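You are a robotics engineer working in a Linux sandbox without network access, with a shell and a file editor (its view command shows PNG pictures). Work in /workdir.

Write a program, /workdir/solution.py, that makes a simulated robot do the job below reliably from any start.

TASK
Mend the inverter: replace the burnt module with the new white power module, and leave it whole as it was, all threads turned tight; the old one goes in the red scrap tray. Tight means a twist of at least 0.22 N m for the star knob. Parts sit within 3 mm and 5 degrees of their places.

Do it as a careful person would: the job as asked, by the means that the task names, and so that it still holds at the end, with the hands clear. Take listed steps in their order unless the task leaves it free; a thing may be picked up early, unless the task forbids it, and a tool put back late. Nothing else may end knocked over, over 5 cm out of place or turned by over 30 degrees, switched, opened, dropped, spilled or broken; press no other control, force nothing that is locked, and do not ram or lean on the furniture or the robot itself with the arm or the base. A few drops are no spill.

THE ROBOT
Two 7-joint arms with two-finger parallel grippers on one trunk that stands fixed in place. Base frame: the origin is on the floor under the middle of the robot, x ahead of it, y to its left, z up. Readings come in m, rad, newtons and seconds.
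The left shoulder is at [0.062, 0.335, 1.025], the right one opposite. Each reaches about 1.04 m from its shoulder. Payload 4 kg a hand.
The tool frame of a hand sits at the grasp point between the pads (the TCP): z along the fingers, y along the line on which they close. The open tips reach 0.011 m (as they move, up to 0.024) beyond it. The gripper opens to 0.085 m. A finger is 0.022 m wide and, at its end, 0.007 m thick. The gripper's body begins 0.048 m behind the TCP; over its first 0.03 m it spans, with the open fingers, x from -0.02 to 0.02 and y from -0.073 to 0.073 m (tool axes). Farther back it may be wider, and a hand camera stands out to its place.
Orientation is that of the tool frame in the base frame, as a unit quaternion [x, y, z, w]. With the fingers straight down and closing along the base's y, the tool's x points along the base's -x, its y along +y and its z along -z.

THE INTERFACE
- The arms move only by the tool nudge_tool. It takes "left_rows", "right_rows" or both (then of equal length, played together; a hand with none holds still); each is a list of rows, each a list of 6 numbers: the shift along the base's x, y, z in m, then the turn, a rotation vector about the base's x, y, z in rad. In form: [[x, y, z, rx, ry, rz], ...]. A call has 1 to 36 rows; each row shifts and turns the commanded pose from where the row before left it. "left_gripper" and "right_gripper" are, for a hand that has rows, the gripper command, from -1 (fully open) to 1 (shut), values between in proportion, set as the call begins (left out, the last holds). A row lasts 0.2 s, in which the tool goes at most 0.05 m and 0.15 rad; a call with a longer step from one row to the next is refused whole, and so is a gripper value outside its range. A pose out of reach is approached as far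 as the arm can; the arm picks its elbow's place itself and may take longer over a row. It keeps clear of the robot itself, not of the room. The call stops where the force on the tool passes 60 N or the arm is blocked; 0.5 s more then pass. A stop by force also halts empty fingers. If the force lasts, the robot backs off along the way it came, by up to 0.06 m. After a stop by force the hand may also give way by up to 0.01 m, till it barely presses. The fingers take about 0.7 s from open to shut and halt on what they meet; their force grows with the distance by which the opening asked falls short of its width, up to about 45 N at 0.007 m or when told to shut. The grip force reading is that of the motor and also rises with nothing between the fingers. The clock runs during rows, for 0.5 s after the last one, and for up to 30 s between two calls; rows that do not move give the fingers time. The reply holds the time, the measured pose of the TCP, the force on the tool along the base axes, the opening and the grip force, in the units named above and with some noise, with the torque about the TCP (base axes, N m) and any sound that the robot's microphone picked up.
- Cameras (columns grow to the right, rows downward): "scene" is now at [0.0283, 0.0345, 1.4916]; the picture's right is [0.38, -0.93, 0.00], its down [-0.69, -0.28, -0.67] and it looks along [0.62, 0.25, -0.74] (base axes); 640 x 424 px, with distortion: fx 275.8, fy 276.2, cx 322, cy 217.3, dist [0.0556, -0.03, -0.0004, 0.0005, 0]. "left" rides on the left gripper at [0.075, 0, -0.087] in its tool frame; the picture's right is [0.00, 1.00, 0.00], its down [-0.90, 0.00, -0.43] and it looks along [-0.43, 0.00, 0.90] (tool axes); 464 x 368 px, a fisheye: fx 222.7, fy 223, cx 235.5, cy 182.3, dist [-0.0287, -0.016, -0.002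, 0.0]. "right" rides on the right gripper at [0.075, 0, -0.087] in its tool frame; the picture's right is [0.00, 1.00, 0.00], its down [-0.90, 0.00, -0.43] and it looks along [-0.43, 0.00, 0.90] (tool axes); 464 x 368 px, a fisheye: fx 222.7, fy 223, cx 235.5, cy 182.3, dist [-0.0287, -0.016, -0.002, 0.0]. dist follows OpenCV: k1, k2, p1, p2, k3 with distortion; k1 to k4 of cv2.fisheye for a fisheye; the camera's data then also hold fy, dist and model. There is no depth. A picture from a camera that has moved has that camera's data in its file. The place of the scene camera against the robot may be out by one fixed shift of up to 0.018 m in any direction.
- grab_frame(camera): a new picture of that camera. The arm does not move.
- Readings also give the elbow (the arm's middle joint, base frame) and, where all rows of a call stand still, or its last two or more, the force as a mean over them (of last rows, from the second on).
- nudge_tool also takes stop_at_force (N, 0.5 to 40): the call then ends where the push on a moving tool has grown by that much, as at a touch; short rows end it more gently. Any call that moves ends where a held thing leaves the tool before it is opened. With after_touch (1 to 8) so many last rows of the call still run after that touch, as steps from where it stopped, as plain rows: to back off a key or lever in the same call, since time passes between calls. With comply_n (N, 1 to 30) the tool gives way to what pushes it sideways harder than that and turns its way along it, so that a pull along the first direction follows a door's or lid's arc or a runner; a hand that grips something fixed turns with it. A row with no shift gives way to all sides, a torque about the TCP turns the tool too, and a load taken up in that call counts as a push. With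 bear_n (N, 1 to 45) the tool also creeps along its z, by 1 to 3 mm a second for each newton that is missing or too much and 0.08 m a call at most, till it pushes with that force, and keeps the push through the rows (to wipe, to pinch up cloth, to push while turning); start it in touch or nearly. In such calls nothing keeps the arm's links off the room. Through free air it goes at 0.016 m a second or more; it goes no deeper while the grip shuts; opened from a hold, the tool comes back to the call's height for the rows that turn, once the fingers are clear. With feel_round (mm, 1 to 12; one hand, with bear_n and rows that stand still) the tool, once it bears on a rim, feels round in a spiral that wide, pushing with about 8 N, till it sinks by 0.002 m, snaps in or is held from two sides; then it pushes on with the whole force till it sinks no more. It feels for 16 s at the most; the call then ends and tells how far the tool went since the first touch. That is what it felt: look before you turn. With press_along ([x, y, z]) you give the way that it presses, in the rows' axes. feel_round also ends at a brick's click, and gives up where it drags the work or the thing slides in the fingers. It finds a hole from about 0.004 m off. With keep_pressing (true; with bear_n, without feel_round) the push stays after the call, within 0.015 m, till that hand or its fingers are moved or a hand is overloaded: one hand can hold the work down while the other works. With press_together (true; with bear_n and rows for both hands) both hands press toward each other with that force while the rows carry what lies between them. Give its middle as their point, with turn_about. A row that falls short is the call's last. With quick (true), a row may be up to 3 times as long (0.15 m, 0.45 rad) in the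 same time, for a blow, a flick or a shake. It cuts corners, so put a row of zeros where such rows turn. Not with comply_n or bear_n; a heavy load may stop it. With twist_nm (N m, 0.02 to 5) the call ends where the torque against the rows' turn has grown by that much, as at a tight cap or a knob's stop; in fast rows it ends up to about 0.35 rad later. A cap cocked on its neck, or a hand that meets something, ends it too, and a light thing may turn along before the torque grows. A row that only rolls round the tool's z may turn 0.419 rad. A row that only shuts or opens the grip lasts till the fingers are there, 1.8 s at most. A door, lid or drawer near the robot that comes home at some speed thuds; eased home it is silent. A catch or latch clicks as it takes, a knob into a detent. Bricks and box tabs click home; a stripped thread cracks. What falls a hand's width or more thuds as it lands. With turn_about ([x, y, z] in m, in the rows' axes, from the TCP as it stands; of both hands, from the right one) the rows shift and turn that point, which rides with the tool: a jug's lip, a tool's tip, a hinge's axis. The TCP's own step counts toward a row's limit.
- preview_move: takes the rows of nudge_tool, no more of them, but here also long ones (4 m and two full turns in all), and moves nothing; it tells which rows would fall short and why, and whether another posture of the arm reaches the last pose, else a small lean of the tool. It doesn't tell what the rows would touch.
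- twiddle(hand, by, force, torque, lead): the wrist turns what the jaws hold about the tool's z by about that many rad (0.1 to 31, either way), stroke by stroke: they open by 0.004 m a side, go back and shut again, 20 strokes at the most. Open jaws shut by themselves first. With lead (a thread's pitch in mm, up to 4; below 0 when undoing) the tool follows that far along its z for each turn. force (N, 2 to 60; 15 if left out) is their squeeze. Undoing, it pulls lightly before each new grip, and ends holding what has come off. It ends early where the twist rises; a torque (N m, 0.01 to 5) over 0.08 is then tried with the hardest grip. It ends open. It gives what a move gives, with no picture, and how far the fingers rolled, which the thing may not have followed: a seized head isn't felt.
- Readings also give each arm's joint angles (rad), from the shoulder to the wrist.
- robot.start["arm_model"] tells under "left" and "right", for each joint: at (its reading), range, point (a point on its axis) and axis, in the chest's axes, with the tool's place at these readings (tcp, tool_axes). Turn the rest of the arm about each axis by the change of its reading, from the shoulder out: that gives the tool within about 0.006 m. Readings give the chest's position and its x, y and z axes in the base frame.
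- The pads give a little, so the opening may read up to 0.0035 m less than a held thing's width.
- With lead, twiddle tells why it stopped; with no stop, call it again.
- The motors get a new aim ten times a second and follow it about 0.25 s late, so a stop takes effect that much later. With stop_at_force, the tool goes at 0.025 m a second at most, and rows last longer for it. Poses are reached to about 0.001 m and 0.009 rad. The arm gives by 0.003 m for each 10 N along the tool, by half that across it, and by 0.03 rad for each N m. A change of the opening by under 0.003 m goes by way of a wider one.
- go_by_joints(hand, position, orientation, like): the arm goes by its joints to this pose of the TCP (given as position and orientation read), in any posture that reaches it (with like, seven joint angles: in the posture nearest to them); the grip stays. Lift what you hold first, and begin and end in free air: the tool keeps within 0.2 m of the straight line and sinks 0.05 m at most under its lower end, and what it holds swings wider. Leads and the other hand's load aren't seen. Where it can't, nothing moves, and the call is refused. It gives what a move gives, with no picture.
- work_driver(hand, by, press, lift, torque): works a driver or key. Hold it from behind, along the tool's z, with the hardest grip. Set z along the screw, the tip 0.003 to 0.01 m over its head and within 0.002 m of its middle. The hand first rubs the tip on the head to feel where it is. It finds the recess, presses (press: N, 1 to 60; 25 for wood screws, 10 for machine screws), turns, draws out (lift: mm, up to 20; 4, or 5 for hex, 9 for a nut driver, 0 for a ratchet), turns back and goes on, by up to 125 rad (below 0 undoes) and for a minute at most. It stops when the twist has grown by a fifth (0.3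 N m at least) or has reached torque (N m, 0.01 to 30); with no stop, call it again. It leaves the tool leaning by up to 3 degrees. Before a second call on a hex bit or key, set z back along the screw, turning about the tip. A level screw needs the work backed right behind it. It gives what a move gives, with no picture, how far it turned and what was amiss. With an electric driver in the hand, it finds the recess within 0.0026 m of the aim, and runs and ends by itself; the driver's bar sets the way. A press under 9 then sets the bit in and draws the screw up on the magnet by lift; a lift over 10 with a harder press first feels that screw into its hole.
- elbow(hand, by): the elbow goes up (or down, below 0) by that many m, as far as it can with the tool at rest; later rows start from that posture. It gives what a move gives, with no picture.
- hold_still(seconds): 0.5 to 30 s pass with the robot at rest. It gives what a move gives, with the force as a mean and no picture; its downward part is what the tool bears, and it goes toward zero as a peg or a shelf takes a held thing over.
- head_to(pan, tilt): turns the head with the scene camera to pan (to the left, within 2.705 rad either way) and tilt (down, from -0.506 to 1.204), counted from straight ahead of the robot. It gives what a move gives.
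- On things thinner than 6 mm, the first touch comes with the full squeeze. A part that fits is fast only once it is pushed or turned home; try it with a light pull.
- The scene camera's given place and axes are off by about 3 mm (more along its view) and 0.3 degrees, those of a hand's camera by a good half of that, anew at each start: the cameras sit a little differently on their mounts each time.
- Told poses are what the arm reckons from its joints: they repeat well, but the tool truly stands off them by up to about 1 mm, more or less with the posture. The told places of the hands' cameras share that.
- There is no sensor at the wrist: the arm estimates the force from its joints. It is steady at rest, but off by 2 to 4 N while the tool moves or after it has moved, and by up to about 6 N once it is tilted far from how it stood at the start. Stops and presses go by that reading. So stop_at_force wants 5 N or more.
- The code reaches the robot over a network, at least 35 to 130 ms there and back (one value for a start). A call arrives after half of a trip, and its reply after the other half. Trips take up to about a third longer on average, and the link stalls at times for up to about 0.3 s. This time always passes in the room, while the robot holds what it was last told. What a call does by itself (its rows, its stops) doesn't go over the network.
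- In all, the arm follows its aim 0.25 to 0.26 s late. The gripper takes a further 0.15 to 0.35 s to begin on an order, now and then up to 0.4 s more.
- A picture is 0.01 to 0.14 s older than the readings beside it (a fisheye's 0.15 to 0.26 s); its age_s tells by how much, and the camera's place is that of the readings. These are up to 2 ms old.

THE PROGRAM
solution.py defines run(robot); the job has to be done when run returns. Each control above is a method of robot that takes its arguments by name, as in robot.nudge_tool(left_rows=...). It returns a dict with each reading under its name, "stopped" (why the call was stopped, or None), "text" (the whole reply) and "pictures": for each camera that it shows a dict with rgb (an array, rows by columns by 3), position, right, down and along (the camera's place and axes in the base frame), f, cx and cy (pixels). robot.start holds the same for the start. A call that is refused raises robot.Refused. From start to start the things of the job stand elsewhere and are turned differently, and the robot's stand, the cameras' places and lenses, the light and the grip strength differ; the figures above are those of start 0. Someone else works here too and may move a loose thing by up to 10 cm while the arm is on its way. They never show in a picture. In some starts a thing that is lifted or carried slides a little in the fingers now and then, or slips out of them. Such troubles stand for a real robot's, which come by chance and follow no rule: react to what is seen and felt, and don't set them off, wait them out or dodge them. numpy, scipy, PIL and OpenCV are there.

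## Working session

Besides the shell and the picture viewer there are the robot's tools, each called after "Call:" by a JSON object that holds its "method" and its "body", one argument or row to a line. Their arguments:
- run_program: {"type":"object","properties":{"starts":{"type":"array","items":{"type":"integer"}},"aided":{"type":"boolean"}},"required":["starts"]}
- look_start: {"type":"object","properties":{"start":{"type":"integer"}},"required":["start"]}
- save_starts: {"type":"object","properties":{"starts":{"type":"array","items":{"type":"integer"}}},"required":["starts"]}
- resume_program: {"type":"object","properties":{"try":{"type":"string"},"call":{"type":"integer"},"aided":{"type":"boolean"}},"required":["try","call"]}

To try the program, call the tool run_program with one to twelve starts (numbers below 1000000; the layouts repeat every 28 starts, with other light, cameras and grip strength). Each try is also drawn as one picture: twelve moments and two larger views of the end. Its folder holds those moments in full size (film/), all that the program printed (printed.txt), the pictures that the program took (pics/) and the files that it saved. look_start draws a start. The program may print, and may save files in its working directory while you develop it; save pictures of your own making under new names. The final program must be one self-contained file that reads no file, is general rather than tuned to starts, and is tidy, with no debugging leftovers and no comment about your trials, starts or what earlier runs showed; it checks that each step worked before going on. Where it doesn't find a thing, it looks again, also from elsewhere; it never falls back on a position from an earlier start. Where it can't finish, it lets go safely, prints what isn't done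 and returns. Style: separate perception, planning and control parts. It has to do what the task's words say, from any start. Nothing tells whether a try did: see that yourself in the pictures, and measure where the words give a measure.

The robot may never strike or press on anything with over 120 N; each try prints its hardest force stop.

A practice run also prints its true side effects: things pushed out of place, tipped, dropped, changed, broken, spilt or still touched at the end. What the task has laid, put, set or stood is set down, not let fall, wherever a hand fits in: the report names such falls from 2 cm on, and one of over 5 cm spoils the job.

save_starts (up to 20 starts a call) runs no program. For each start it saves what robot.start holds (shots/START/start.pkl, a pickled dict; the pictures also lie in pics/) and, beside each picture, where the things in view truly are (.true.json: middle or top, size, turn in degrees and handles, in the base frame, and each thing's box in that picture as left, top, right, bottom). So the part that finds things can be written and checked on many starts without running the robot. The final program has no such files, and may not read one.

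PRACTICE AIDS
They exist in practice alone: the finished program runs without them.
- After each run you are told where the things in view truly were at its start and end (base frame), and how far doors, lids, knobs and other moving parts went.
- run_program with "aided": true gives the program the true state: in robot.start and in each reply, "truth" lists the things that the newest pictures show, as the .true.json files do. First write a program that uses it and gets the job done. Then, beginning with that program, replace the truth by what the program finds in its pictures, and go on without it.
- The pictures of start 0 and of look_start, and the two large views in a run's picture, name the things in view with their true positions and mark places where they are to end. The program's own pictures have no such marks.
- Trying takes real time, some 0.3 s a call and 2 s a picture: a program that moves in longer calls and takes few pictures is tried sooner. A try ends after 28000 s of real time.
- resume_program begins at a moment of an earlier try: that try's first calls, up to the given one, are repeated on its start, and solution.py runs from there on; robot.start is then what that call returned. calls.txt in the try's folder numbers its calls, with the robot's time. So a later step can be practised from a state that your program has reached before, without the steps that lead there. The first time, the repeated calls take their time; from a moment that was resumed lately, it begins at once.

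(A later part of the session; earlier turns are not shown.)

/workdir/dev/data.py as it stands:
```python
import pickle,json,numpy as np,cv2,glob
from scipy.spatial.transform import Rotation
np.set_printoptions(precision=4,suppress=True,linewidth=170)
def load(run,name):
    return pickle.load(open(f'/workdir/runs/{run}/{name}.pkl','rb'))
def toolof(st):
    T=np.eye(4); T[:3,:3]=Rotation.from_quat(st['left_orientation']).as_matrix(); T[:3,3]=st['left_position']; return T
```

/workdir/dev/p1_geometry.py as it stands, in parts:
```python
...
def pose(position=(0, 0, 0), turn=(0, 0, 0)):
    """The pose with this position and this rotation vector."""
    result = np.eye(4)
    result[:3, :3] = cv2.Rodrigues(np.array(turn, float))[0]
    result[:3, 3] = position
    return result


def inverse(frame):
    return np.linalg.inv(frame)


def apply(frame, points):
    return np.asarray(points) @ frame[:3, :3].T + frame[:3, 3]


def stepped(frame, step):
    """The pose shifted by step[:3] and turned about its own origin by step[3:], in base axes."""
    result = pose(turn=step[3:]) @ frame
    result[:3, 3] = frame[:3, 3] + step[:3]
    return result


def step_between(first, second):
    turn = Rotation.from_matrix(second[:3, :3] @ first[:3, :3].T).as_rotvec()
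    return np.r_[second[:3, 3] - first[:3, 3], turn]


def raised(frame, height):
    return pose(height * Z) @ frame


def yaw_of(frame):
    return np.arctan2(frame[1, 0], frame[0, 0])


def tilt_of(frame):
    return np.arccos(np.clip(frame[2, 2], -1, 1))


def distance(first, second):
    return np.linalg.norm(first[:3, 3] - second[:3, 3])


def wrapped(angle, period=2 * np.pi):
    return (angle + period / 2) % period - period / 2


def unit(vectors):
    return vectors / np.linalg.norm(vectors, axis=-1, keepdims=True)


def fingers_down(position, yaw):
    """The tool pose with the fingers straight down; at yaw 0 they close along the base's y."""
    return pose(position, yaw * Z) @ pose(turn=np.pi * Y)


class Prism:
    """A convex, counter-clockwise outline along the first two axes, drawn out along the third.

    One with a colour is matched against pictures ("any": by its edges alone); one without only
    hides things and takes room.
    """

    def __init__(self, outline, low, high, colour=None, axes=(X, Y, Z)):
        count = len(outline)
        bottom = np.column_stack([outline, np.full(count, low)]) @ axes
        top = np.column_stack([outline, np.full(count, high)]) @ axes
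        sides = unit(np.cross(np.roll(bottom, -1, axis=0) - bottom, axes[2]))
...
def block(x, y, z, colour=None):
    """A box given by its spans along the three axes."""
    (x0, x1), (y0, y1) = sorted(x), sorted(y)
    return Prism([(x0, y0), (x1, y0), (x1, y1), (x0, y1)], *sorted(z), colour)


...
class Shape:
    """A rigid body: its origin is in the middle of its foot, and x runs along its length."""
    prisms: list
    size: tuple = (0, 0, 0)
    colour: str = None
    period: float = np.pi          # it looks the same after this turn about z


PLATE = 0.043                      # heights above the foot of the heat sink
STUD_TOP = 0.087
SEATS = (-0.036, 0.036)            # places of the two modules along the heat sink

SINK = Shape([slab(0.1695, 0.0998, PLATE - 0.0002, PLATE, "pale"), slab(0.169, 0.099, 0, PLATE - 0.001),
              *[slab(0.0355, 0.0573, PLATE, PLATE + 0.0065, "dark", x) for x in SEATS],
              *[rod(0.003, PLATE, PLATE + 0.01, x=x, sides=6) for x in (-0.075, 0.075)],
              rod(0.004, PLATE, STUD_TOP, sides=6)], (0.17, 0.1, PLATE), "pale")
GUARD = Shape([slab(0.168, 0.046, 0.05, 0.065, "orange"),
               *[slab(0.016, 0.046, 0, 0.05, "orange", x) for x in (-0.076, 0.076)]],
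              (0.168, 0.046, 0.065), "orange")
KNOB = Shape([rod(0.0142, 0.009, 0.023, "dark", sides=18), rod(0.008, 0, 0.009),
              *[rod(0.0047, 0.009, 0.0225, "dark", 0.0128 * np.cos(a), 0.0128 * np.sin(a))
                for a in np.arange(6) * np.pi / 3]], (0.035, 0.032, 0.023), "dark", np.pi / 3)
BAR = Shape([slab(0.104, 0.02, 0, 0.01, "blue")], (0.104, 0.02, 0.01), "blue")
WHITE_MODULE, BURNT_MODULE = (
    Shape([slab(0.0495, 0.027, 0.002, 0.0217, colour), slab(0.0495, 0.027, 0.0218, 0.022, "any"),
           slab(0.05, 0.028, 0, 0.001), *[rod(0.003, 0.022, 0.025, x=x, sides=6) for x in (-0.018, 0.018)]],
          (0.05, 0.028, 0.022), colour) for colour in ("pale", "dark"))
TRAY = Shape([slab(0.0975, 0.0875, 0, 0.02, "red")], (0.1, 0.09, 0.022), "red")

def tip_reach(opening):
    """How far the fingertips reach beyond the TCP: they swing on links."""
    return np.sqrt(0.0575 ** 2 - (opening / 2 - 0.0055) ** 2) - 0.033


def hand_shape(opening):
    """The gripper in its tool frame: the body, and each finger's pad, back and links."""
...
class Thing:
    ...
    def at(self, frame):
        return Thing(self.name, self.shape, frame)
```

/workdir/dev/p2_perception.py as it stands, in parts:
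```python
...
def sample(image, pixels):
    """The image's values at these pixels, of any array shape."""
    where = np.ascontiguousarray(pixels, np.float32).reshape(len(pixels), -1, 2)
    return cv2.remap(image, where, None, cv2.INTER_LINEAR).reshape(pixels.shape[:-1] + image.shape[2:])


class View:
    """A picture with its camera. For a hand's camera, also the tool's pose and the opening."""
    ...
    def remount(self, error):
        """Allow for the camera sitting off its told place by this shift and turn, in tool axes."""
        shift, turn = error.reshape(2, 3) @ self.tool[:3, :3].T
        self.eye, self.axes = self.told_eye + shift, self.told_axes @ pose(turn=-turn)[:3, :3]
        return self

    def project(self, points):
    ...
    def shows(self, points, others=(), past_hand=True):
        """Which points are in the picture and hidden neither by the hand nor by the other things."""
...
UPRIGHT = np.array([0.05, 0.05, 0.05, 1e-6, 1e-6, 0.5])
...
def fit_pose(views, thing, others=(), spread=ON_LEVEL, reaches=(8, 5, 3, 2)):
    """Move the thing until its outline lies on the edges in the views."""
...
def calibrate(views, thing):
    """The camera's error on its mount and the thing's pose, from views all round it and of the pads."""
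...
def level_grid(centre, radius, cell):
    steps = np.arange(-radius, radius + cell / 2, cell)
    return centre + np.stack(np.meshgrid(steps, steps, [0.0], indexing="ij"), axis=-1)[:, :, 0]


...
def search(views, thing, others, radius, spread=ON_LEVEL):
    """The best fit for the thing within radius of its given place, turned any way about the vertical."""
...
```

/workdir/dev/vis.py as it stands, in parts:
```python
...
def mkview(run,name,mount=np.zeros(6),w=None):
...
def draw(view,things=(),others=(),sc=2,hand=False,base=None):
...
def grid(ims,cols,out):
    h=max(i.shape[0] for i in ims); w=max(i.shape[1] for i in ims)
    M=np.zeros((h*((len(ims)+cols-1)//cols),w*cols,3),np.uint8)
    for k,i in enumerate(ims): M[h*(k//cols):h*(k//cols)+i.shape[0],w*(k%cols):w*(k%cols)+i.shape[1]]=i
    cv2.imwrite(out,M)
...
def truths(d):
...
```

```bash
cd /workdir && cat >> dev/p2_perception.py <<'E'


def darkness(view, thing):
    """How dark the top of the thing is, from 0 to 1."""
    top = level_grid(thing.shape.size[2] * Z, 0.4 * thing.shape.size[1], 0.002)
    return sample(view.colours["dark"], view.project(apply(thing.frame, top))).mean()


class Scene:
    """What is known of the workplace: the things, which of them sit on the heat sink, and the bare bench."""

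    CELL = 0.005

    def __init__(self, sink_frame):
        self.level = sink_frame[2, 3]
        self.things = {SINK_NAME: Thing(SINK_NAME, SINK, sink_frame)}
        self.mounted = set()
        self.grid = level_grid(sink_frame[:3, 3], 0.45, self.CELL)
        self.bare = np.zeros(self.grid.shape[:2], bool)

    @property
    def sink(self):
        return self.things[SINK_NAME]

    def others(self, *names):
        return [thing for name, thing in self.things.items() if name not in names]

    def put(self, thing, mounted=False):
        if thing.name == SINK_NAME:
            for name in self.mounted:
                self.things[name] = self.things[name].at(thing.frame @ inverse(self.sink.frame) @ self.things[name].frame)
        self.things[thing.name] = thing
        self.mounted = self.mounted | {thing.name} if mounted else self.mounted - {thing.name}

    def remove(self, name):
        self.things.pop(name, None)
        self.mounted.discard(name)

    def map_bench(self, view, load=()):
        """Note where the view shows bare bench, and where something else."""
        points = self.grid.reshape(-1, 3)
        seen = view.shows(points, [*self.others(), *load]) & (unit(view.eye - points)[:, 2] > 0.4)
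        seen = seen.reshape(self.bare.shape)
        self.bare[seen] = sample(view.colours["bench"], view.project(self.grid))[seen] > 0.5

    def cells_of(self, points):
        cells = np.rint((points[..., :2] - self.grid[0, 0, :2]) / self.CELL).astype(int)
        return tuple(np.moveaxis(np.clip(cells, 0, len(self.bare) - 1), -1, 0))
E
python3 - <<'E'
s=open('/workdir/dev/p1_geometry.py').read()
s=s.replace('''

def tip_reach(''','''
SINK_NAME = "heat sink"


def tip_reach(''')
s=s.replace('''    period: float = np.pi          # it looks the same after this turn about z
''','''    period: float = np.pi          # it looks the same after this turn about z

    @property
    def points(self):
        return np.vstack([prism.edge_points[::2] for prism in self.prisms])
''')
open('/workdir/dev/p1_geometry.py','w').write(s)
E
cat > dev/p3_planning.py <<'E'


# ======================================================================================
# Planning: grips, places and paths
# ======================================================================================

WRIST_LIMIT = 2.85                 # of the last joint, with a margin
CAMERA = block((0.03, 0.105), (-0.025, 0.025), (-0.13, -0.072))


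@dataclass(frozen=True)
class Grip:
    angle: float                   # of the closing line against the part's length
    width: float
    tip_height: float              # of the fingertips above the part's foot
    play: float = 0.016            # how much wider the fingers open


MODULE_GRIPS = (Grip(0, 0.05, 0.01), Grip(np.pi / 2, 0.028, 0.01))
GRIPS = {                          # only the first grip of each part serves to fit it
    GUARD: (Grip(np.pi / 2, 0.046, 0.036, 0.024),),
    KNOB: (Grip(np.pi / 2, 0.032, 0.006, 0.022),),
    BAR: (Grip(np.pi / 2, 0.02, 0.003, 0.02),),
    WHITE_MODULE: MODULE_GRIPS,
    BURNT_MODULE: MODULE_GRIPS,
}


@dataclass
class Posture:
    """What the planner needs to know of the arm."""
    tool: np.ndarray
    wrist: float                   # the angle of the last joint
    shoulder: np.ndarray

    def turn_to(self, goal):
        """The turn about the vertical that leads to the goal within the wrist's range, and the wrist's angle there."""
        bearings = [np.arctan2(*(frame[:3, 3] - self.shoulder)[1::-1]) for frame in (self.tool, goal)]
        turns = wrapped(yaw_of(goal) - yaw_of(self.tool)) + np.array([-2, 0, 2]) * np.pi
        wrists = self.wrist - turns + 0.85 * (bearings[1] - bearings[0])
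        best = np.argmin(10 * np.maximum(np.abs(wrists) - WRIST_LIMIT, 0) + 0.1 * np.abs(turns))
        return turns[best], wrists[best]

    def awkwardness(self, goal):
        turn, wrist = self.turn_to(goal)
        return 0.02 * abs(turn) + 0.05 * abs(wrist + 1) + 20 * max(abs(wrist) - WRIST_LIMIT + 0.2, 0)

    def within_reach(self, goal):
        """The goal, with the fingers leaning outward as far as is needed for the arm to get there."""
        axis = unit(np.cross(goal[:3, 3] - self.shoulder, Z))
        for lean in np.arange(0, 0.7, 0.02):
            leaning = stepped(goal, np.r_[0, 0, 0, lean * axis])
            if np.linalg.norm(apply(leaning, -0.31 * Z) - self.shoulder) < 0.727:
                break
        return leaning


def hand_points(opening):
    return np.vstack([hand_shape(opening).points, CAMERA.edge_points[::2]])


def clearance(points, things):
    return min(thing.gap(points).min() for thing in things)


def crowding(scene, tool, opening, spared):
    """A cost for how near the hand comes to the known things, and to whatever else may stand about."""
    points = apply(tool, hand_points(opening))
    unknown = ~scene.bare & np.all([thing.gap(scene.grid + 0.002 * Z) > 0.01 for thing in scene.others()], axis=0)
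    depth = ndimage.distance_transform_edt(unknown)[scene.cells_of(points)] * scene.CELL
    heights = np.where(depth > 0.006, 0.02 + 2 * depth, 0)
    overlap = np.maximum(np.minimum(heights, 0.25) - (points[:, 2] - scene.level), 0).mean()
    gap = clearance(points, scene.others(spared))
    return min(40 * overlap, 0.8) + 1000 * max(0.002 - gap, 0)


def plan_grip(scene, thing, posture):
    """The best grip for the thing where it lies, and the tool's pose for it."""
    options = []
    for rank, grip in enumerate(GRIPS[thing.shape]):
        position = apply(thing.frame, (grip.tip_height + tip_reach(grip.width)) * Z)
        for turn in np.arange(0, 2 * np.pi - 0.01, thing.shape.period):
            tool = posture.within_reach(fingers_down(position, yaw_of(thing.frame) + grip.angle - np.pi / 2 + turn))
            cost = 1.5 * rank + posture.awkwardness(tool) + crowding(scene, tool, grip.width + grip.play, thing.name)
            options.append((cost, grip, tool))
    return min(options, key=lambda option: option[0])[1:]


def plan_release(scene, places, load, opening, posture):
    """Of these poses for the held part, the one that the hand serves best."""
    def cost(place):
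        tool = place @ inverse(load.frame)
        return posture.awkwardness(tool) + crowding(scene, tool, opening, load.name)
    return min(places, key=cost)


def plan_parking(scene, thing, posture):
    """A place on the bare bench, near the inverter and with room for the hand, or None."""
    bare = ndimage.binary_closing(scene.bare)
    for other in scene.others(thing.name):
        bare &= other.gap(scene.grid + (other.frame[2, 3] - scene.level + 0.002) * Z) > 0.005
    room = ndimage.distance_transform_edt(bare) * scene.CELL
    length, width, _ = thing.shape.size
    upright = pose(turn=yaw_of(thing.frame) * Z)
    spine = apply(upright, np.linspace(-0.5, 0.5, 7)[:, None] * (length - width / 2) * X)
    room = np.min([room[scene.cells_of(scene.grid + point)] for point in spine], axis=0) - width / 2
    reach = np.linalg.norm((scene.grid - posture.shoulder)[..., :2], axis=-1)
    cost = np.linalg.norm(scene.grid - thing.frame[:3, 3], axis=-1) - 8 * np.minimum(room, 0.06)
    cost[(room < 0.025) | (reach > 0.67) | (reach < 0.4)] = np.inf
    if np.isinf(cost.min()):
        return None
    return pose(scene.grid[np.unravel_index(np.argmin(cost), cost.shape)]) @ upright


def straight_path(start, goal, pace, turn=0.0):
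    """Poses from the start to the goal, at most pace apart, with this turn about the vertical on the way."""
    twist = np.r_[0, 0, 0, turn * Z]
    step = step_between(start, stepped(goal, -twist))
    count = int(max(np.linalg.norm(step[:3]) / pace, (abs(turn) + np.linalg.norm(step[3:])) / 0.14)) + 1
    return [stepped(stepped(start, share * step), share * twist) for share in np.arange(1, count + 1) / count]


def plan_path(scene, posture, start, goal, points):
    """A path up, across and down, as low as the points that ride with the tool allow."""
    turn, _ = posture.turn_to(goal)
    lowest = max(start[2, 3], goal[2, 3])
    for height in lowest + np.arange(0, 0.2, 0.005):
        ends = [raised(end, height - end[2, 3]) for end in (start, goal)]
        swept = np.vstack([apply(frame, points) for frame in [ends[0], *straight_path(*ends, 0.01, turn)]])
        if swept[:, 2].min() > scene.level + 0.035 and clearance(swept, scene.others()) > 0.01:
            break
    ends = [posture.within_reach(end) for end in ends]
    return straight_path(start, ends[0], 0.02) + straight_path(*ends, 0.03, turn) + straight_path(ends[1], goal, 0.02)
E
cat > dev/p4_control.py <<'E'


# ======================================================================================
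# Control: checked moves of the left arm
# ======================================================================================

class Mishap(Exception):
    """A step went wrong, but may be tried again."""


class Slipped(Mishap):
    """The held part has left the fingers."""


class Failure(Exception):
    """The job cannot go on."""


class Arm:
    TOUCH = 7.0                    # N: the push that counts as a touch
    PITCH = 1.25                   # mm a turn, of the knob's thread
    ELBOW_UP = [0.2, 0.8, 0.4, 1.1, -0.3, 1.3, -1.4]

    def __init__(self, robot):
        self.robot = robot
        self.shoulder = np.array(robot.start["arm_model"]["left"]["point"][1]) + robot.start["chest position"]
        self.held_width = None
        self.camera_error = np.zeros(6)
        self.read(robot.start)

    def read(self, reply, aim=None):
        """Take in a reply. Without an aim, or after a stop, later moves start from the measured pose."""
        self.tool = pose(reply["left_position"], Rotation.from_quat(reply["left_orientation"]).as_rotvec())
        self.opening = reply["left_gripper_width"]
        self.joints = np.array(reply["left_joint angles"])
        self.stopped = reply["stopped"] or ""
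        self.aim = self.tool if aim is None or self.stopped else aim
        if self.held_width and (self.opening < self.held_width - 0.006 or "left the tool" in self.stopped):
            self.held_width = None
            raise Slipped("it slipped out of the fingers")

    @property
    def posture(self):
        return Posture(self.tool, self.joints[6], self.shoulder)

    def follow(self, path, **options):
        """Go through the poses. Tells whether that ran to its end."""
        for first in range(0, len(path), 36):
            poses = path[first:first + 36]
            rows = [step_between(a, b).tolist() for a, b in zip([self.aim, *poses], poses)]
            reply = self.robot.nudge_tool(left_rows=rows, **options)
            self.read(reply, None if "bear_n" in options else poses[-1])
            if self.stopped:
                return False
        return True

    def travel(self, path):
        """Follow a path through free air, and make sure of the arrival."""
        if not self.follow([*path, path[-1]]):
            raise Mishap(f"the arm was stopped: {self.stopped}")
        off = step_between(self.tool, path[-1])
        if np.linalg.norm(off[:3]) > 0.012 or np.linalg.norm(off[3:]) > 0.06:
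            self.aim = self.tool
            raise Mishap("the arm did not get to its goal")
        self.aim = stepped(self.aim, -0.5 * off)

    def trim(self, goal):
        """Go the last bit to the goal, in damped steps since the joints stick a little."""
        for _ in range(4):
            off = step_between(self.tool, goal)
            if np.linalg.norm(off[:2]) < 0.0004 and np.linalg.norm(off[3:]) < 0.007:
                break
            self.follow(straight_path(self.aim, stepped(self.aim, 0.6 * off), 0.01))

    def rise(self, height, **options):
        return self.follow(straight_path(self.aim, raised(self.aim, height), 0.005), **options)

    def lower_to(self, height, force=TOUCH):
        """Go straight down to this height or to a touch. Tells how far above the height the tool ends."""
        for _ in range(3):
            before = self.tool[2, 3]
            if self.rise(height - before, stop_at_force=force) or before - self.tool[2, 3] < 0.001:
                break
        return self.tool[2, 3] - height

    def set_down(self, height):
        """Lower the held part until it rests. Tells how far above this height the tool then is."""
        self.lower_to(height - 0.012)
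        return self.tool[2, 3] - height

    def feel_for_hole(self):
        self.follow([self.aim] * 3, bear_n=8, feel_round=4)

    def open_to(self, width):
        self.held_width = None
        self.follow([self.aim], left_gripper=float(np.clip(1 - 2 * width / 0.085, -1, 1)))

    def grasp(self, width):
        self.follow([self.aim], left_gripper=1)
        if not -0.004 < self.opening - width < 0.005:
            raise Mishap("the fingers did not close on it")
        self.held_width = self.opening

    def look(self):
        picture = self.robot.grab_frame(camera="left")["pictures"]["left"]
        return View(picture, self.tool, self.opening).remount(self.camera_error)

    def take_posture(self, goal):
        """Go to the goal by the joints, with the elbow up and the wrist well inside its range."""
        self.read(self.robot.go_by_joints(hand="left", position=goal[:3, 3].tolist(), like=self.ELBOW_UP,
                                          orientation=Rotation.from_matrix(goal[:3, :3]).as_quat().tolist()))

    def wrench(self, angle, torque):
        """Turn the held knob slowly, pressing the heat sink to the bench. Tells whether the torque was met."""
        step = np.r_[0, 0, 0, angle / 30 * Z]
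        path = [stepped(self.aim, count * step) for count in range(1, 31)]
        return not self.follow(path, bear_n=15, twist_nm=torque) and "twist" in self.stopped

    def spin(self, angle, **options):
        """Run the knob along its thread, stroke by stroke: down for an angle above 0."""
        self.held_width = None
        self.read(self.robot.twiddle(hand="left", by=angle, lead=np.sign(angle) * self.PITCH, force=15, **options))


def stow_right_arm(robot):
    """Take the idle arm out of the way, in front of its own shoulder."""
    shoulder = np.array(robot.start["arm_model"]["right"]["point"][1]) + robot.start["chest position"]
    shift = shoulder + [0.27, 0.03, 0.055] - robot.start["right_position"]
    count = int(np.linalg.norm(shift) / 0.04) + 1
    robot.nudge_tool(right_rows=[[*(shift / count).tolist(), 0, 0, 0]] * count)
E
cat > dev/p5_job.py <<'E'


# ======================================================================================
# The job
# ======================================================================================

GUARD_NAME, KNOB_NAME, BAR_NAME, TRAY_NAME = "guard", "knob", "clamp bar", "scrap tray"
NEW_NAME, BURNT_NAME = "new module", "burnt module"

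GUARD_PLACE = pose(PLATE * Z)      # places on the heat sink
BAR_PLACE = pose((PLATE + 0.022) * Z)
KNOB_PLACE = pose((PLATE + 0.032) * Z)
SEAT_PLACES = [pose((x, 0, PLATE), np.pi / 2 * Z) for x in SEATS]

SURE = 0.6                         # the least score of a fit that is acted on
TIGHT = 0.38                       # N m: well over the 0.22 asked for, far below what the thread bears
ATTEMPTS = 5


class Repair:
    def __init__(self, robot):
        self.robot = robot
        self.arm = Arm(robot)
        self.scene = None
        self.load = None           # the held part, with its pose in the tool frame
        self.grip = None
        self.seat = None           # the place of the burnt module on the heat sink

    # ---- moving and looking ----

    def move_to(self, goal):
        points = hand_points(self.arm.opening)
        if self.load:
            points = np.vstack([points, apply(self.load.frame, self.load.shape.points)])
        posture = self.arm.posture
        self.arm.travel(plan_path(self.scene, posture, self.arm.aim, posture.within_reach(goal), points))

    def carried(self):
        return [self.load.at(self.arm.tool @ self.load.frame)] if self.load else []

    def look_from(self, position, yaw):
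        self.move_to(fingers_down(position, yaw))
        view = self.arm.look()
        self.scene.map_bench(view, self.carried())
        return view

    def find_inverter(self):
        """The guard's pose, roughly, with the hand brought over it."""
        for pan in (None, 0.4, 0.9, -0.1):
            if pan is not None:
                self.robot.head_to(pan=pan, tilt=0.85)
            view = View(self.robot.grab_frame(camera="scene")["pictures"]["scene"])
            fits = []
            for level in np.arange(0.68, 0.91, 0.05):
                ahead = view.eye + view.axes[2] * (level - view.eye[2]) / view.axes[2, 2]
                fits.append(search([view], Thing(GUARD_NAME, GUARD, pose(ahead)), (), 0.4, UPRIGHT))
            for fit in sorted(fits, key=lambda fit: -fit.score)[:2]:
                position = fit.frame[:3, 3]
                above = fingers_down([*(position[:2] - 0.1 * unit(position[:2])), max(position[2] + 0.2, 1.02)], -1.57)
                self.arm.take_posture(self.arm.posture.within_reach(above))
                fit = search([self.arm.look()], Thing(GUARD_NAME, GUARD, fit.frame), (), 0.15, UPRIGHT)
                if fit.score > 0.75:
                    return fit.frame
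        raise Failure("the inverter was not found")

    def survey(self):
        """Measure the inverter from all round, which also calibrates the camera, and map the bench."""
        stow_right_arm(self.robot)
        self.arm.open_to(0.085)
        guard = Thing(GUARD_NAME, GUARD, self.find_inverter())
        guard = guard.at(pose(guard.frame[:3, 3], (wrapped(yaw_of(guard.frame) + np.pi / 2, np.pi) - np.pi / 2) * Z))
        self.scene = Scene(guard.frame @ inverse(GUARD_PLACE))
        self.scene.put(guard, mounted=True)
        for _ in range(ATTEMPTS):
            views = []
            for height, yaw in ((0.18, -0.1), (0.18, -3.1), (0.18, -1.57), (0.11, -1.57)):
                self.move_to(fingers_down(apply(guard.frame, height * Z), yaw))
                views.append(self.arm.look())
            guard = guard.at(nearest_turn(search(views[-1:], guard, (), 0.15, UPRIGHT).frame, guard))
            self.arm.camera_error, fit = calibrate(views, guard)
            if fit.score > 0.85:
                break
        else:
            raise Failure("the inverter could not be measured")
        self.scene = scene = Scene(fit.frame @ inverse(GUARD_PLACE))
        parts = [(GUARD_NAME, GUARD, GUARD_PLACE), (KNOB_NAME, KNOB, KNOB_PLACE), (BAR_NAME, BAR, BAR_PLACE),
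                 *[(f"module {index}", WHITE_MODULE, place) for index, place in enumerate(SEAT_PLACES)]]
        for name, shape, place in parts:
            scene.put(Thing(name, shape, scene.sink.frame @ place), mounted=True)
        for name, shape in ((TRAY_NAME, TRAY), (NEW_NAME, WHITE_MODULE)):
            thing = Thing(name, shape, scene.sink.frame)
            fit = search(views[:3], thing, scene.others(), 0.4)
            scene.put(thing.at(fit.frame) if fit.score > SURE else self.hunt(thing))
        for view in views:
            scene.map_bench(view)

    def hunt(self, thing):
        """Look for a thing that is not where it should be, from more and more places."""
        scene = self.scene
        scene.remove(thing.name)
        around = [thing.frame[:3, 3], *[scene.sink.frame[:3, 3] + shift for shift in (-0.12 * X, -0.2 * Y, 0.2 * Y)]]
        for centre in around:
            for yaw in (-1.57, -3.1, -0.3):
                view = self.look_from([*centre[:2], scene.level + 0.2], yaw)
                flat = thing.at(pose([*centre[:2], scene.level], yaw_of(thing.frame) * Z))
                fit = search([view], flat, scene.others() + self.carried(), 0.3)
                if fit.score > SURE:
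                    return thing.at(nearest_turn(fit.frame, thing))
        raise Failure(f"the {thing.name} was not found")

    def measure(self, view, thing):
        """The thing as the view shows it, at or near its last place, or None."""
        others = self.scene.others(thing.name) + self.carried()
        fit = fit_pose([view], thing, others)
        if fit.confirmed - fit.refuted < 0.7 or fit.visible < 0.3:
            if thing.name == SINK_NAME:
                others = [other for other in others if other.name not in self.scene.mounted]
            fit = max(fit, search([view], thing, others, 0.15), key=lambda fit: fit.score)
            if fit.score < SURE:
                return None
        return thing.at(nearest_turn(fit.frame, thing))

    def locate(self, name, viewpoint):
        """Measure a thing from the viewpoint, a function of the thing, following it if it has been moved."""
        for _ in range(ATTEMPTS):
            known = self.scene.things[name]
            self.move_to(viewpoint(known))
            view = self.arm.look()
            found = self.measure(view, known)
            self.scene.put(found or self.hunt(known))
            if found and distance(found.frame, known.frame) < 0.012:
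                self.scene.map_bench(view, self.carried())
                return view
        raise Failure(f"the {name} could not be measured")

    def locate_sink(self):
        """Measure the heat sink from above; from beside it while the guard in the hand blocks the view."""
        def viewpoint(sink):
            aside = -0.085 * X if self.load and self.load.shape is GUARD else 0
            yaw = wrapped(yaw_of(sink.frame) + np.pi / 2, np.pi) - np.pi / 2
            return fingers_down(apply(sink.frame, 0.145 * Z) + aside, yaw)
        return self.locate(SINK_NAME, viewpoint)

    def locate_part(self, name):
        scene = self.scene
        if name not in scene.mounted or name == GUARD_NAME:
            mounted, before = name in scene.mounted, scene.things[name].frame
            self.locate(name, lambda thing: raised(plan_grip(scene, thing, self.arm.posture)[1], 0.055))
            if mounted:
                guard = scene.things[name]
                scene.put(scene.sink.at(guard.frame @ inverse(before) @ scene.sink.frame))
                scene.put(guard, mounted=True)
            return
        view = self.locate_sink()
        part = scene.things[name]
        turns = np.arange(4) * np.pi / 12 if part.shape is KNOB else [0]
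        spread = np.array([0.0003, 0.0003, 1e-6, 1e-6, 1e-6, 0.2 if part.shape is KNOB else 0.02])
        fits = [fit_pose([view], part.at(part.frame @ pose(turn=turn * Z)), scene.others(name), spread, (3, 2))
                for turn in turns]
        scene.put(part.at(max(fits, key=lambda fit: fit.score).frame), mounted=True)

    # ---- handling ----

    def close_on(self, name):
        """Look at the part, and take it between the fingers."""
        arm = self.arm
        arm.open_to(0.085)
        self.locate_part(name)
        part = self.scene.things[name]
        self.grip, tool = plan_grip(self.scene, part, arm.posture)
        arm.open_to(self.grip.width + self.grip.play)
        self.move_to(raised(tool, 0.035))
        arm.trim(raised(tool, 0.035))
        if arm.lower_to(tool[2, 3], 10) > 0.003:
            raise Mishap("the fingers met something on the way down")
        arm.grasp(self.grip.width)
        return part

    def lift(self, part):
        """Take the gripped part up, clear of whatever it sat on."""
        held = inverse(self.arm.tool) @ part.frame
        held[1, 3] = 0
        self.load = part.at(held)
        self.scene.remove(part.name)
        if not self.arm.rise(0.02, stop_at_force=20):
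            raise Mishap("it is stuck")

    def pick(self, name):
        self.lift(self.close_on(name))

    def check_load(self, view):
        """Measure how the part lies in the hand. Tells whether it is still as it was taken."""
        expected = self.carried()[0]
        spread = np.array([0.003, 0.003, 0.0007, 0.01, 0.01, 0.01])
        fit = fit_pose([view], expected, (), spread, (6, 4, 2))
        off = step_between(expected.frame, fit.frame)
        self.load = self.load.at(inverse(view.tool) @ fit.frame)
        return fit.confirmed > 0.5 and np.linalg.norm(off[:3]) < 0.003 and np.linalg.norm(off[3:]) < 0.035

    def let_go(self, mounted=False):
        part, self.load = self.carried()[0], None
        self.scene.put(part, mounted)
        self.arm.open_to(self.grip.width + self.grip.play)
        self.arm.rise(0.03)

    def put_down(self, place):
        """Set the held part down at the place. Tells whether it came to rest at the right height."""
        tool = place @ inverse(self.load.frame)
        self.move_to(raised(tool, 0.025))
        if abs(self.arm.set_down(tool[2, 3])) > 0.011:
            self.arm.rise(0.02)
            return False
        name = self.load.name
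        self.let_go()
        part = self.scene.things[name]
        self.scene.put(part.at(pose([*part.frame[:2, 3], place[2, 3]], yaw_of(part.frame) * Z)))
        return True

    def park(self):
        for _ in range(ATTEMPTS):
            place = plan_parking(self.scene, self.carried()[0], self.arm.posture)
            if place is None:
                break
            if self.put_down(place):
                return
            self.scene.bare[self.scene.cells_of(apply(place, self.load.shape.points))] = False
        raise Failure(f"there is no room on the bench for the {self.load.name}")

    def fit_in(self, place, depth, turns=1):
        """Bring the held part to its place on the heat sink, coming down the last depth, and push it home."""
        arm = self.arm
        if self.grip is not GRIPS[self.load.shape][0] or not self.check_load(arm.look()):
            raise Mishap("it does not lie well in the hand")
        if not self.check_load(self.locate_sink()):
            raise Mishap("it has shifted in the hand")
        places = [self.scene.sink.frame @ place @ pose(turn=2 * np.pi * k / turns * Z) for k in range(turns)]
        place = plan_release(self.scene, places, self.load, self.grip.width + self.grip.play, arm.posture)
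        tool = place @ inverse(self.load.frame)
        self.move_to(raised(tool, depth + 0.014))
        arm.trim(raised(tool, depth + 0.014))
        if arm.set_down(tool[2, 3]) > 0.0025:
            arm.feel_for_hole()
            if arm.tool[2, 3] - tool[2, 3] > 0.0025:
                arm.rise(0.02)
                raise Mishap("it did not go home")

    def verify(self, name, place):
        """Make sure by a look that the part sits in its place on the heat sink."""
        scene = self.scene
        part = scene.things[name]
        scene.put(part.at(nearest_turn(scene.sink.frame @ place, part)), mounted=True)
        self.arm.open_to(0.085)
        view = self.locate_sink()
        part = scene.things[name]
        fit = fit_pose([view], part, scene.others(name), reaches=(5, 3, 2))
        off = step_between(part.frame, fit.frame)
        if fit.refuted > 0.3 or np.linalg.norm(off[:3]) > 0.0025 or abs(off[5]) > 0.065:
            scene.put(part.at(fit.frame))
            raise Mishap("it does not sit in its place")

    def recover(self):
        """After a mishap: get the hand empty and clear."""
        for _ in range(ATTEMPTS):
            try:
                if self.load and self.arm.held_width:
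                    self.park()
                elif self.load:
                    lost, self.load = self.carried()[0], None
                    self.arm.rise(0.02)
                    self.arm.open_to(0.085)
                    self.scene.put(self.hunt(lost))
                else:
                    self.arm.open_to(min(self.arm.opening + 0.014, 0.085))
                    self.arm.rise(0.04)
                return
            except Mishap as mishap:
                print(f"  while recovering: {mishap}")
        raise Failure("the hand could not be freed")

    # ---- the steps ----

    def take_off_guard(self):
        self.pick(GUARD_NAME)
        self.park()

    def take_off_knob(self):
        arm = self.arm
        knob = self.close_on(KNOB_NAME)
        if KNOB_NAME in self.scene.mounted:
            held = inverse(arm.tool) @ knob.frame
            arm.wrench(0.5, 1.0)
            for _ in range(10):
                arm.spin(-31)
                if "come off" in arm.stopped:
                    break
            else:
                raise Failure("the knob does not come off its thread")
            arm.grasp(self.grip.width)
            knob = knob.at(arm.tool @ held)
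        self.lift(knob)
        self.park()

    def take_off_bar(self):
        self.pick(BAR_NAME)
        self.park()

    def find_burnt_module(self):
        self.arm.open_to(0.085)
        view = self.locate_sink()
        modules = [self.scene.things[f"module {index}"] for index in range(len(SEATS))]
        shades = [darkness(view, module) for module in modules]
        if np.ptp(shades) < 0.25:
            raise Mishap("neither module looks burnt")
        self.seat = SEAT_PLACES[np.argmax(shades)]
        self.scene.remove(modules[np.argmax(shades)].name)
        self.scene.put(Thing(BURNT_NAME, BURNT_MODULE, self.scene.sink.frame @ self.seat), mounted=True)

    def scrap_burnt_module(self):
        scene = self.scene
        self.pick(BURNT_NAME)

        def place_in(tray):
            places = [tray.frame @ pose(0.004 * Z, k * np.pi / 2 * Z) for k in range(4)]
            return plan_release(scene, places, self.load, self.grip.width + self.grip.play, self.arm.posture)

        self.locate(TRAY_NAME, lambda tray: raised(place_in(tray) @ inverse(self.load.frame), 0.07))
        tray = scene.things[TRAY_NAME]
        if not self.put_down(place_in(tray)):
            raise Mishap("it did not reach the floor of the tray")

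    def fit_new_module(self):
        self.pick(NEW_NAME)
        self.fit_in(self.seat, 0.007, turns=2)
        self.let_go(mounted=True)
        self.verify(NEW_NAME, self.seat)

    def fit_bar(self):
        self.pick(BAR_NAME)
        self.fit_in(BAR_PLACE, STUD_TOP - BAR_PLACE[2, 3])
        self.let_go(mounted=True)
        self.verify(BAR_NAME, BAR_PLACE)

    def fit_knob(self):
        arm = self.arm
        self.pick(KNOB_NAME)
        self.fit_in(pose((STUD_TOP - 0.0045) * Z), 0.0045, turns=6)
        knob, self.load = self.carried()[0], None
        self.scene.put(knob, mounted=True)
        start = arm.tool[2, 3]
        while start - arm.tool[2, 3] < 0.012:
            arm.spin(12, torque=0.25)
            if "twist" in arm.stopped:
                break
        if not 0.006 < start - arm.tool[2, 3] < 0.012:
            raise Mishap("it did not run down its thread")
        self.scene.put(knob.at(self.scene.sink.frame @ KNOB_PLACE), mounted=True)
        arm.open_to(self.grip.width + self.grip.play)
        arm.rise(0.03)

    def tighten_knob(self):
        self.close_on(KNOB_NAME)
        if not self.arm.wrench(-0.6, TIGHT):
            raise Mishap("it is not tight yet")
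        self.arm.open_to(self.grip.width + self.grip.play)
        self.arm.rise(0.03)
        self.verify(BAR_NAME, BAR_PLACE)

    def fit_guard(self):
        self.pick(GUARD_NAME)
        self.fit_in(GUARD_PLACE, 0.01)
        self.let_go(mounted=True)
        self.verify(GUARD_NAME, GUARD_PLACE)

    def do(self, step):
        for _ in range(ATTEMPTS):
            try:
                return step()
            except (Mishap, self.robot.Refused) as mishap:
                print(f"{step.__name__.replace('_', ' ')}: {mishap}; trying again")
                self.recover()
        raise Failure("it went wrong too often")

    def withdraw(self):
        """Set down what is held, and take the hand up and back from the work."""
        try:
            if self.load and self.arm.held_width:
                self.park()
        except (Mishap, Failure, self.robot.Refused):
            if self.load and self.arm.held_width:
                self.arm.lower_to(self.scene.level)
        self.load = None
        self.arm.open_to(min(self.arm.opening + 0.014, 0.085))
        self.arm.rise(0.05)


def nearest_turn(frame, thing):
    """Of the poses that look like this one, the one turned most like the thing's last pose."""
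    turn = yaw_of(thing.frame) - yaw_of(frame)
    return frame @ pose(turn=(turn - wrapped(turn, thing.shape.period)) * Z)


def run(robot):
    repair = Repair(robot)
    steps = [repair.survey, repair.take_off_guard, repair.take_off_knob, repair.take_off_bar,
             repair.find_burnt_module, repair.scrap_burnt_module, repair.fit_new_module, repair.fit_bar,
             repair.fit_knob, repair.tighten_knob, repair.fit_guard]
    try:
        while steps:
            repair.do(steps[0])
            steps.pop(0)
        print("The inverter is mended, and the burnt module lies in the scrap tray.")
    except Failure as failure:
        print(f"Stopped: {failure}. Not done:", ", ".join(step.__name__.replace("_", " ") for step in steps))
    repair.withdraw()
E
cat > dev/p9_dev.py <<'E'


# ---- DEV ONLY ----
import pickle as _pk, traceback as _tb
np.set_printoptions(precision=4, suppress=True, linewidth=200)
_LOG = open('log.txt', 'w', buffering=1)
def _log(*a): print(*a, file=_LOG)
_print = print
def print(*a, **k):
    _print(*a, **k)
    if 'file' not in k: _print('PRINT', *a, file=_LOG)
def _fs(F): return f'{np.round(F[:3,3]*1e3,1)} yaw {np.degrees(yaw_of(F)):.1f} tilt {np.degrees(min(tilt_of(F),np.pi-tilt_of(F))):.1f}'
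class _Rob:
    def __init__(s, r): s.r = r; s.start = r.start; s.Refused = r.Refused; s.n = 0; s.state = r.start; s.job = None
    def __getattr__(s, name):
        f = getattr(s.r, name)
        def g(**k):
            s.n += 1
            try: d = f(**k)
            except s.r.Refused as e: _log(s.n, name, 'REFUSED', e); raise
            if name == 'grab_frame':
                j = s.job
                _pk.dump({**d, 'state': {a: b for a, b in s.state.items() if a.startswith('left_')}, 'mount': j.arm.camera_error,
                          'things': {n: t.frame for n, t in j.scene.things.items()} if j.scene else {}, 'load': j.load and (j.load.name, j.load.frame)}, open(f'p{s.n:03d}.pkl', 'wb'))
                _log(s.n, 'PIC', '; '.join(f"{t['name'].split()[0]} {t['centre'][:2]} {t['foot_top_z'][0]} y{t['yaw']} t{t['tilt']}" for t in d.get('truth', []) if 'centre' in t and 'yaw' in t and t['name'].split()[-1] not in ('caddy', 'leaflet', 'cloth', 'mat', 'bin')))
                return d
            s.state = d
            T = pose(d['left_position'], Rotation.from_quat(d['left_orientation']).as_rotvec())
            kk = {a: (f'{len(b)}x sum {np.round(np.sum(b,0)[:3]*1e3,1)} {np.degrees(np.sum(b,0)[5]):.1f}' if a.endswith('rows') else np.round(b, 2) if not isinstance(b, str) else b) for a, b in k.items()}
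            extra = [l for l in d['text'].split('\n') if l and not l.startswith(('left_', 'right_', 'chest', 'head', 't:', 'left joints', 'right joints', 'done'))]
            _log(s.n, f"t{d['t']:.0f}", name, ' '.join(f'{a}={b}' for a, b in kk.items()), '->', _fs(T @ pose(turn=np.pi*Y)), 'w', d['left_gripper_width'], 'F', d['left_wrist_force'], 'Tz', d['left_ft_torque'][2], 'j7', d['left_joint angles'][6], d['stopped'] or '', extra or '')
            return d
        return g
def _wrap(name):
    f = globals()[name]
    def g(views, thing, *a, **k):
        _depth.append(1)
        try: r = f(views, thing, *a, **k)
        finally: _depth.pop()
        q = r[1] if name == 'calibrate' else r
        if not _depth: _log('     ', name, thing.name, _fs(q.frame), 'moved', np.round(step_between(thing.frame, q.frame)*1e3, 1), f'vis {q.visible:.2f} conf {q.confirmed:.2f} ref {q.refuted:.2f}', r[0] if name == 'calibrate' else '')
        return r
    globals()[name] = g
_depth = []
for _n in ('fit_pose', 'search', 'calibrate'): _wrap(_n)
def _wrapm(cls, name, show=False):
    f = getattr(cls, name)
    def g(s, *a, **k):
        if not show: _log('==', name, *[x.__name__ if callable(x) else x for x in a if isinstance(x, str) or callable(x)])
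        r = f(s, *a, **k)
        if show: _log('     ', name, '=', r, _fs(s.load.frame) if getattr(s, 'load', None) else '')
        return r
    setattr(cls, name, g)
for _n in ('do', 'close_on', 'park', 'fit_in', 'verify', 'recover', 'hunt', 'withdraw'): _wrapm(Repair, _n)
_wrapm(Repair, 'check_load', True); _wrapm(Arm, 'set_down', True)
_init = Repair.__init__
def _i(s, robot): _init(s, robot); robot.job = s
Repair.__init__ = _i
_run = run
def run(robot):
    try: _run(_Rob(robot))
    except Exception: _log(_tb.format_exc()); raise
E
cat > dev/build.sh <<'E'
#!/bin/bash
# build.sh dev|final
cd /workdir/dev; cat p1_geometry.py p2_perception.py p3_planning.py p4_control.py p5_job.py > ../solution.py
[ "$1" = dev ] && cat p9_dev.py >> ../solution.py
python3 -m py_compile ../solution.py && wc -l ../solution.py; rm -rf ../__pycache__
E
chmod +x dev/build.sh; dev/build.sh dev
cat > /tmp/t9.py <<'E'
exec(open('/workdir/dev/vis.py').read())
import time
for s in range(0,40):
    st=pickle.load(open(f'/workdir/shots/{s}/start.pkl','rb')); view=View(st['pictures']['scene']); t0=time.time()
    fits=[]
    for level in np.arange(0.68,0.91,0.05):
        ahead=view.eye+view.axes[2]*(level-view.eye[2])/view.axes[2,2]
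        fits.append(search([view],Thing('g',GUARD,pose(ahead)),(),0.4,UPRIGHT))
    fits.sort(key=lambda f:-f.score)
    print(s,[(np.round(f.frame[:3,3],2).tolist(),round(float(f.score),2)) for f in fits[:3]],round(time.time()-t0,1))
E
python3 /tmp/t9.py
```

```text
1287 ../solution.py
0 [([0.66, 0.34, 0.79], 0.9), ([0.66, 0.34, 0.79], 0.9), ([0.66, 0.34, 0.79], 0.9)] 1.0
1 [([0.67, 0.34, 0.79], 0.91), ([0.67, 0.34, 0.79], 0.91), ([0.67, 0.34, 0.79], 0.91)] 1.1
2 [([0.66, 0.29, 0.79], 0.93), ([0.66, 0.29, 0.79], 0.93), ([0.66, 0.29, 0.79], 0.93)] 1.1
3 [([0.66, 0.29, 0.8], 0.88), ([0.66, 0.29, 0.8], 0.88), ([0.66, 0.29, 0.8], 0.87)] 1.0
4 [([0.67, 0.33, 0.79], 0.88), ([0.67, 0.34, 0.79], 0.88), ([0.67, 0.34, 0.79], 0.88)] 1.1
5 [([0.66, 0.44, 0.8], 0.97), ([0.66, 0.44, 0.8], 0.97), ([0.66, 0.44, 0.8], 0.97)] 1.0
6 [([0.67, 0.33, 0.79], 0.92), ([0.67, 0.33, 0.79], 0.92), ([0.67, 0.33, 0.79], 0.92)] 1.0
7 [([0.67, 0.33, 0.79], 0.93), ([0.67, 0.33, 0.79], 0.93), ([0.67, 0.33, 0.79], 0.93)] 1.2
8 [([0.67, 0.29, 0.79], 0.79), ([0.67, 0.29, 0.79], 0.79), ([0.67, 0.29, 0.79], 0.79)] 1.1
9 [([0.67, 0.44, 0.79], 0.95), ([0.67, 0.44, 0.79], 0.95), ([0.67, 0.44, 0.79], 0.95)] 1.0
10 [([0.66, 0.34, 0.79], 0.95), ([0.66, 0.34, 0.79], 0.95), ([0.66, 0.34, 0.8], 0.95)] 1.1
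11 [([0.66, 0.34, 0.8], 0.94), ([0.66, 0.34, 0.8], 0.94), ([0.66, 0.34, 0.8], 0.94)] 1.0
12 [([0.67, 0.34, 0.79], 0.9), ([0.67, 0.34, 0.79], 0.9), ([0.67, 0.34, 0.79], 0.9)] 1.2
13 [([0.66, 0.29, 0.8], 0.92), ([0.67, 0.29, 0.79], 0.92), ([0.67, 0.29, 0.79], 0.92)] 1.1
14 [([0.67, 0.28, 0.79], 0.9), ([0.67, 0.28, 0.79], 0.9), ([0.67, 0.28, 0.79], 0.9)] 1.1
15 [([0.67, 0.34, 0.8], 0.94), ([0.67, 0.34, 0.8], 0.93), ([0.67, 0.34, 0.8], 0.93)] 1.2
16 [([0.67, 0.34, 0.79], 0.92), ([0.68, 0.34, 0.79], 0.92), ([0.67, 0.34, 0.79], 0.92)] 1.1
17 [([0.68, 0.34, 0.79], 0.93), ([0.68, 0.34, 0.79], 0.93), ([0.68, 0.34, 0.79], 0.93)] 0.9
18 [([0.67, 0.34, 0.79], 0.96), ([0.67, 0.34, 0.8], 0.96), ([0.67, 0.34, 0.8], 0.96)] 1.1
19 [([0.67, 0.43, 0.79], 0.93), ([0.67, 0.43, 0.79], 0.93), ([0.67, 0.43, 0.79], 0.93)] 1.0
20 [([0.66, 0.44, 0.8], 0.95), ([0.66, 0.44, 0.8], 0.95), ([0.66, 0.44, 0.8], 0.95)] 1.1
21 [([0.67, 0.3, 0.79], 0.92), ([0.67, 0.3, 0.79], 0.92), ([0.67, 0.3, 0.79], 0.92)] 1.1
22 [([0.67, 0.29, 0.79], 0.89), ([0.67, 0.29, 0.79], 0.89), ([0.67, 0.29, 0.79], 0.89)] 1.0
23 [([0.67, 0.34, 0.79], 0.93), ([0.67, 0.34, 0.79], 0.93), ([0.67, 0.34, 0.79], 0.93)] 1.2
24 [([0.67, 0.43, 0.8], 0.98), ([0.67, 0.43, 0.8], 0.98), ([0.67, 0.43, 0.8], 0.97)] 1.1
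25 [([0.67, 0.34, 0.78], 0.94), ([0.67, 0.34, 0.78], 0.94), ([0.67, 0.34, 0.78], 0.94)] 1.0
26 [([0.68, 0.28, 0.79], 0.9), ([0.68, 0.28, 0.79], 0.9), ([0.68, 0.28, 0.79], 0.9)] 1.0
27 [([0.66, 0.28, 0.79], 0.84), ([0.66, 0.28, 0.79], 0.84), ([0.66, 0.28, 0.79], 0.83)] 1.1
28 [([0.66, 0.33, 0.79], 0.91), ([0.66, 0.33, 0.79], 0.91), ([0.66, 0.33, 0.79], 0.91)] 1.5
29 [([0.67, 0.34, 0.79], 0.89), ([0.67, 0.34, 0.79], 0.89), ([0.67, 0.34, 0.79], 0.89)] 1.1
30 [([0.66, 0.28, 0.8], 0.86), ([0.66, 0.28, 0.8], 0.86), ([0.66, 0.28, 0.8], 0.86)] 1.5
31 [([0.66, 0.29, 0.79], 0.85), ([0.66, 0.29, 0.79], 0.85), ([0.66, 0.29, 0.79], 0.85)] 1.0
32 [([0.67, 0.34, 0.79], 0.93), ([0.67, 0.34, 0.79], 0.93), ([0.67, 0.34, 0.79], 0.93)] 1.1
33 [([0.67, 0.44, 0.79], 0.97), ([0.67, 0.44, 0.79], 0.97), ([0.67, 0.44, 0.79], 0.97)] 1.0
34 [([0.67, 0.34, 0.79], 0.95), ([0.67, 0.34, 0.79], 0.95), ([0.67, 0.34, 0.79], 0.95)] 1.2
35 [([0.66, 0.35, 0.78], 0.92), ([0.66, 0.35, 0.79], 0.92), ([0.66, 0.35, 0.79], 0.92)] 1.1
36 [([0.66, 0.29, 0.79], 0.84), ([0.66, 0.29, 0.79], 0.84), ([0.66, 0.29, 0.79], 0.84)] 1.2
37 [([0.66, 0.44, 0.79], 0.98), ([0.66, 0.44, 0.79], 0.97), ([0.66, 0.44, 0.79], 0.97)] 1.2
38 [([0.66, 0.34, 0.79], 0.94), ([0.66, 0.34, 0.79], 0.94), ([0.66, 0.34, 0.79], 0.94)] 0.9
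39 [([0.67, 0.33, 0.79], 0.94), ([0.67, 0.33, 0.79], 0.94), ([0.67, 0.33, 0.79], 0.94)] 1.2
```

```bash
cd /workdir && cat > /tmp/t6.py <<'E'
exec(open('/workdir/dev/vis.py').read())
m3=pickle.load(open('/tmp/mounts3.pkl','rb'))
V=[mkview('008_start0',n,w=.085)[0] for n in ('d17','d19')]
_,d=mkview('008_start0','d19'); T=truths(d); sink=[t for t in T if t.name=='heat sink'][0]
m,f=calibrate(V,sink); print(m,f)
ims=[]
for n,w in (('d2',.055),('d1',.055),('d0',.032)):
    v,d=mkview('008_start0',n,m,w=w); print([t for t in d['truth'] if 'knob' in t['name']])
    p=v.tool[:3,3].copy(); p[2]=.74
    f=search([v],Thing('k',KNOB,pose(p)),(),.05,UPRIGHT); print(n,f.frame[:3,3],np.degrees(yaw_of(f.frame)),f.visible,f.confirmed,f.refuted)
    ims.append(draw(v,[Thing('k',KNOB,f.frame)],sc=6)[150*6:265*6,180*6:295*6])
for s in (1,7,11):
    v,d=mkview(f'014_start{s}','v5',m3[s]); T=truths(d); sink=[t for t in T if t.name=='heat sink'][0]
    k=Thing('knob',KNOB,sink.frame@pose(.075*Z)); f=fit_pose([v],sink,[t for t in T if t is not sink]+[k]); print('sink',step_between(sink.frame,f.frame)*1e3,f.visible,f.confirmed,f.refuted)
    k=k.at(f.frame@pose(.075*Z))
    F=[fit_pose([v],k.at(k.frame@pose(turn=t*Z)),T,np.array([.0003,.0003,1e-6,1e-6,1e-6,.2]),(3,2)) for t in np.arange(4)*np.pi/12]
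    print([(round(np.degrees(yaw_of(f.frame)),1),round(f.score,2)) for f in F]); f=max(F,key=lambda f:f.score)
    ims.append(draw(v,[k.at(f.frame)],T,sc=6)[140*6:255*6,180*6:295*6])
grid(ims,3,'/tmp/a.png')
E
python3 /tmp/t6.py; python3 -m pyflakes solution.py 2>&1 | head
```

```text
[-0.0033  0.     -0.0005 -0.0008  0.0016  0.0006] Fit(frame=array([[ 0.0004,  1.    ,  0.    ,  0.6667],
       [-1.    ,  0.0004,  0.    ,  0.3347],
       [ 0.    , -0.    ,  1.    ,  0.7405],
       [ 0.    ,  0.    ,  0.    ,  1.    ]]), visible=np.float64(1.0), confirmed=np.float64(0.7609489051094891), refuted=np.float64(0.12956204379562045))
[{'name': 'star knob', 'centre': [0.54, 0.472, 0.751], 'size': [0.035, 0.032, 0.023], 'yaw': -180.0, 'tilt': 0, 'foot_top_z': [0.74, 0.763]}]
d2 [0.5401 0.4729 0.7399] 0.5321609345815481 1.0 0.9850746268656716 0.04477611940298507
[{'name': 'star knob', 'centre': [0.54, 0.472, 0.751], 'size': [0.035, 0.032, 0.023], 'yaw': -180.0, 'tilt': 0, 'foot_top_z': [0.74, 0.763]}]
d1 [0.5399 0.473  0.7406] 0.6523435287879864 1.0 0.9848484848484849 0.015151515151515152
[{'name': 'star knob', 'centre': [0.54, 0.471, 0.767], 'size': [0.035, 0.032, 0.023], 'yaw': -179.0, 'tilt': 1, 'foot_top_z': [0.755, 0.778]}]
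d0 [0.5406 0.4709 0.7548] 0.3273128477487843 0.5454545454545454 0.8333333333333334 0.05555555555555555
sink [ 0.0556 -0.3224 -0.      0.      0.     -3.4137] 0.7142857142857143 0.990909090909091 0.0
[(np.float64(-90.2), 0.0), (np.float64(-75.2), np.float64(-0.08)), (np.float64(-58.6), np.float64(-0.04)), (np.float64(-45.2), np.float64(-0.02))]
sink [ 1.6276 -0.6142 -0.     -0.     -0.     -0.282 ] 0.7727272727272727 0.9369747899159664 0.008403361344537815
[(np.float64(-90.0), 0.0), (np.float64(-63.2), np.float64(-0.12)), (np.float64(-66.1), np.float64(-0.06)), (np.float64(-27.3), 0.0)]
sink [-0.2319  0.3586 -0.     -0.     -0.      3.6413] 0.7175324675324676 0.995475113122172 0.0
[(np.float64(-89.8), 0.0), (np.float64(-74.8), np.float64(0.0)), (np.float64(-68.6), np.float64(-0.02)), (np.float64(-44.8), np.float64(0.0))]
python3.13: No module named pyflakes
```

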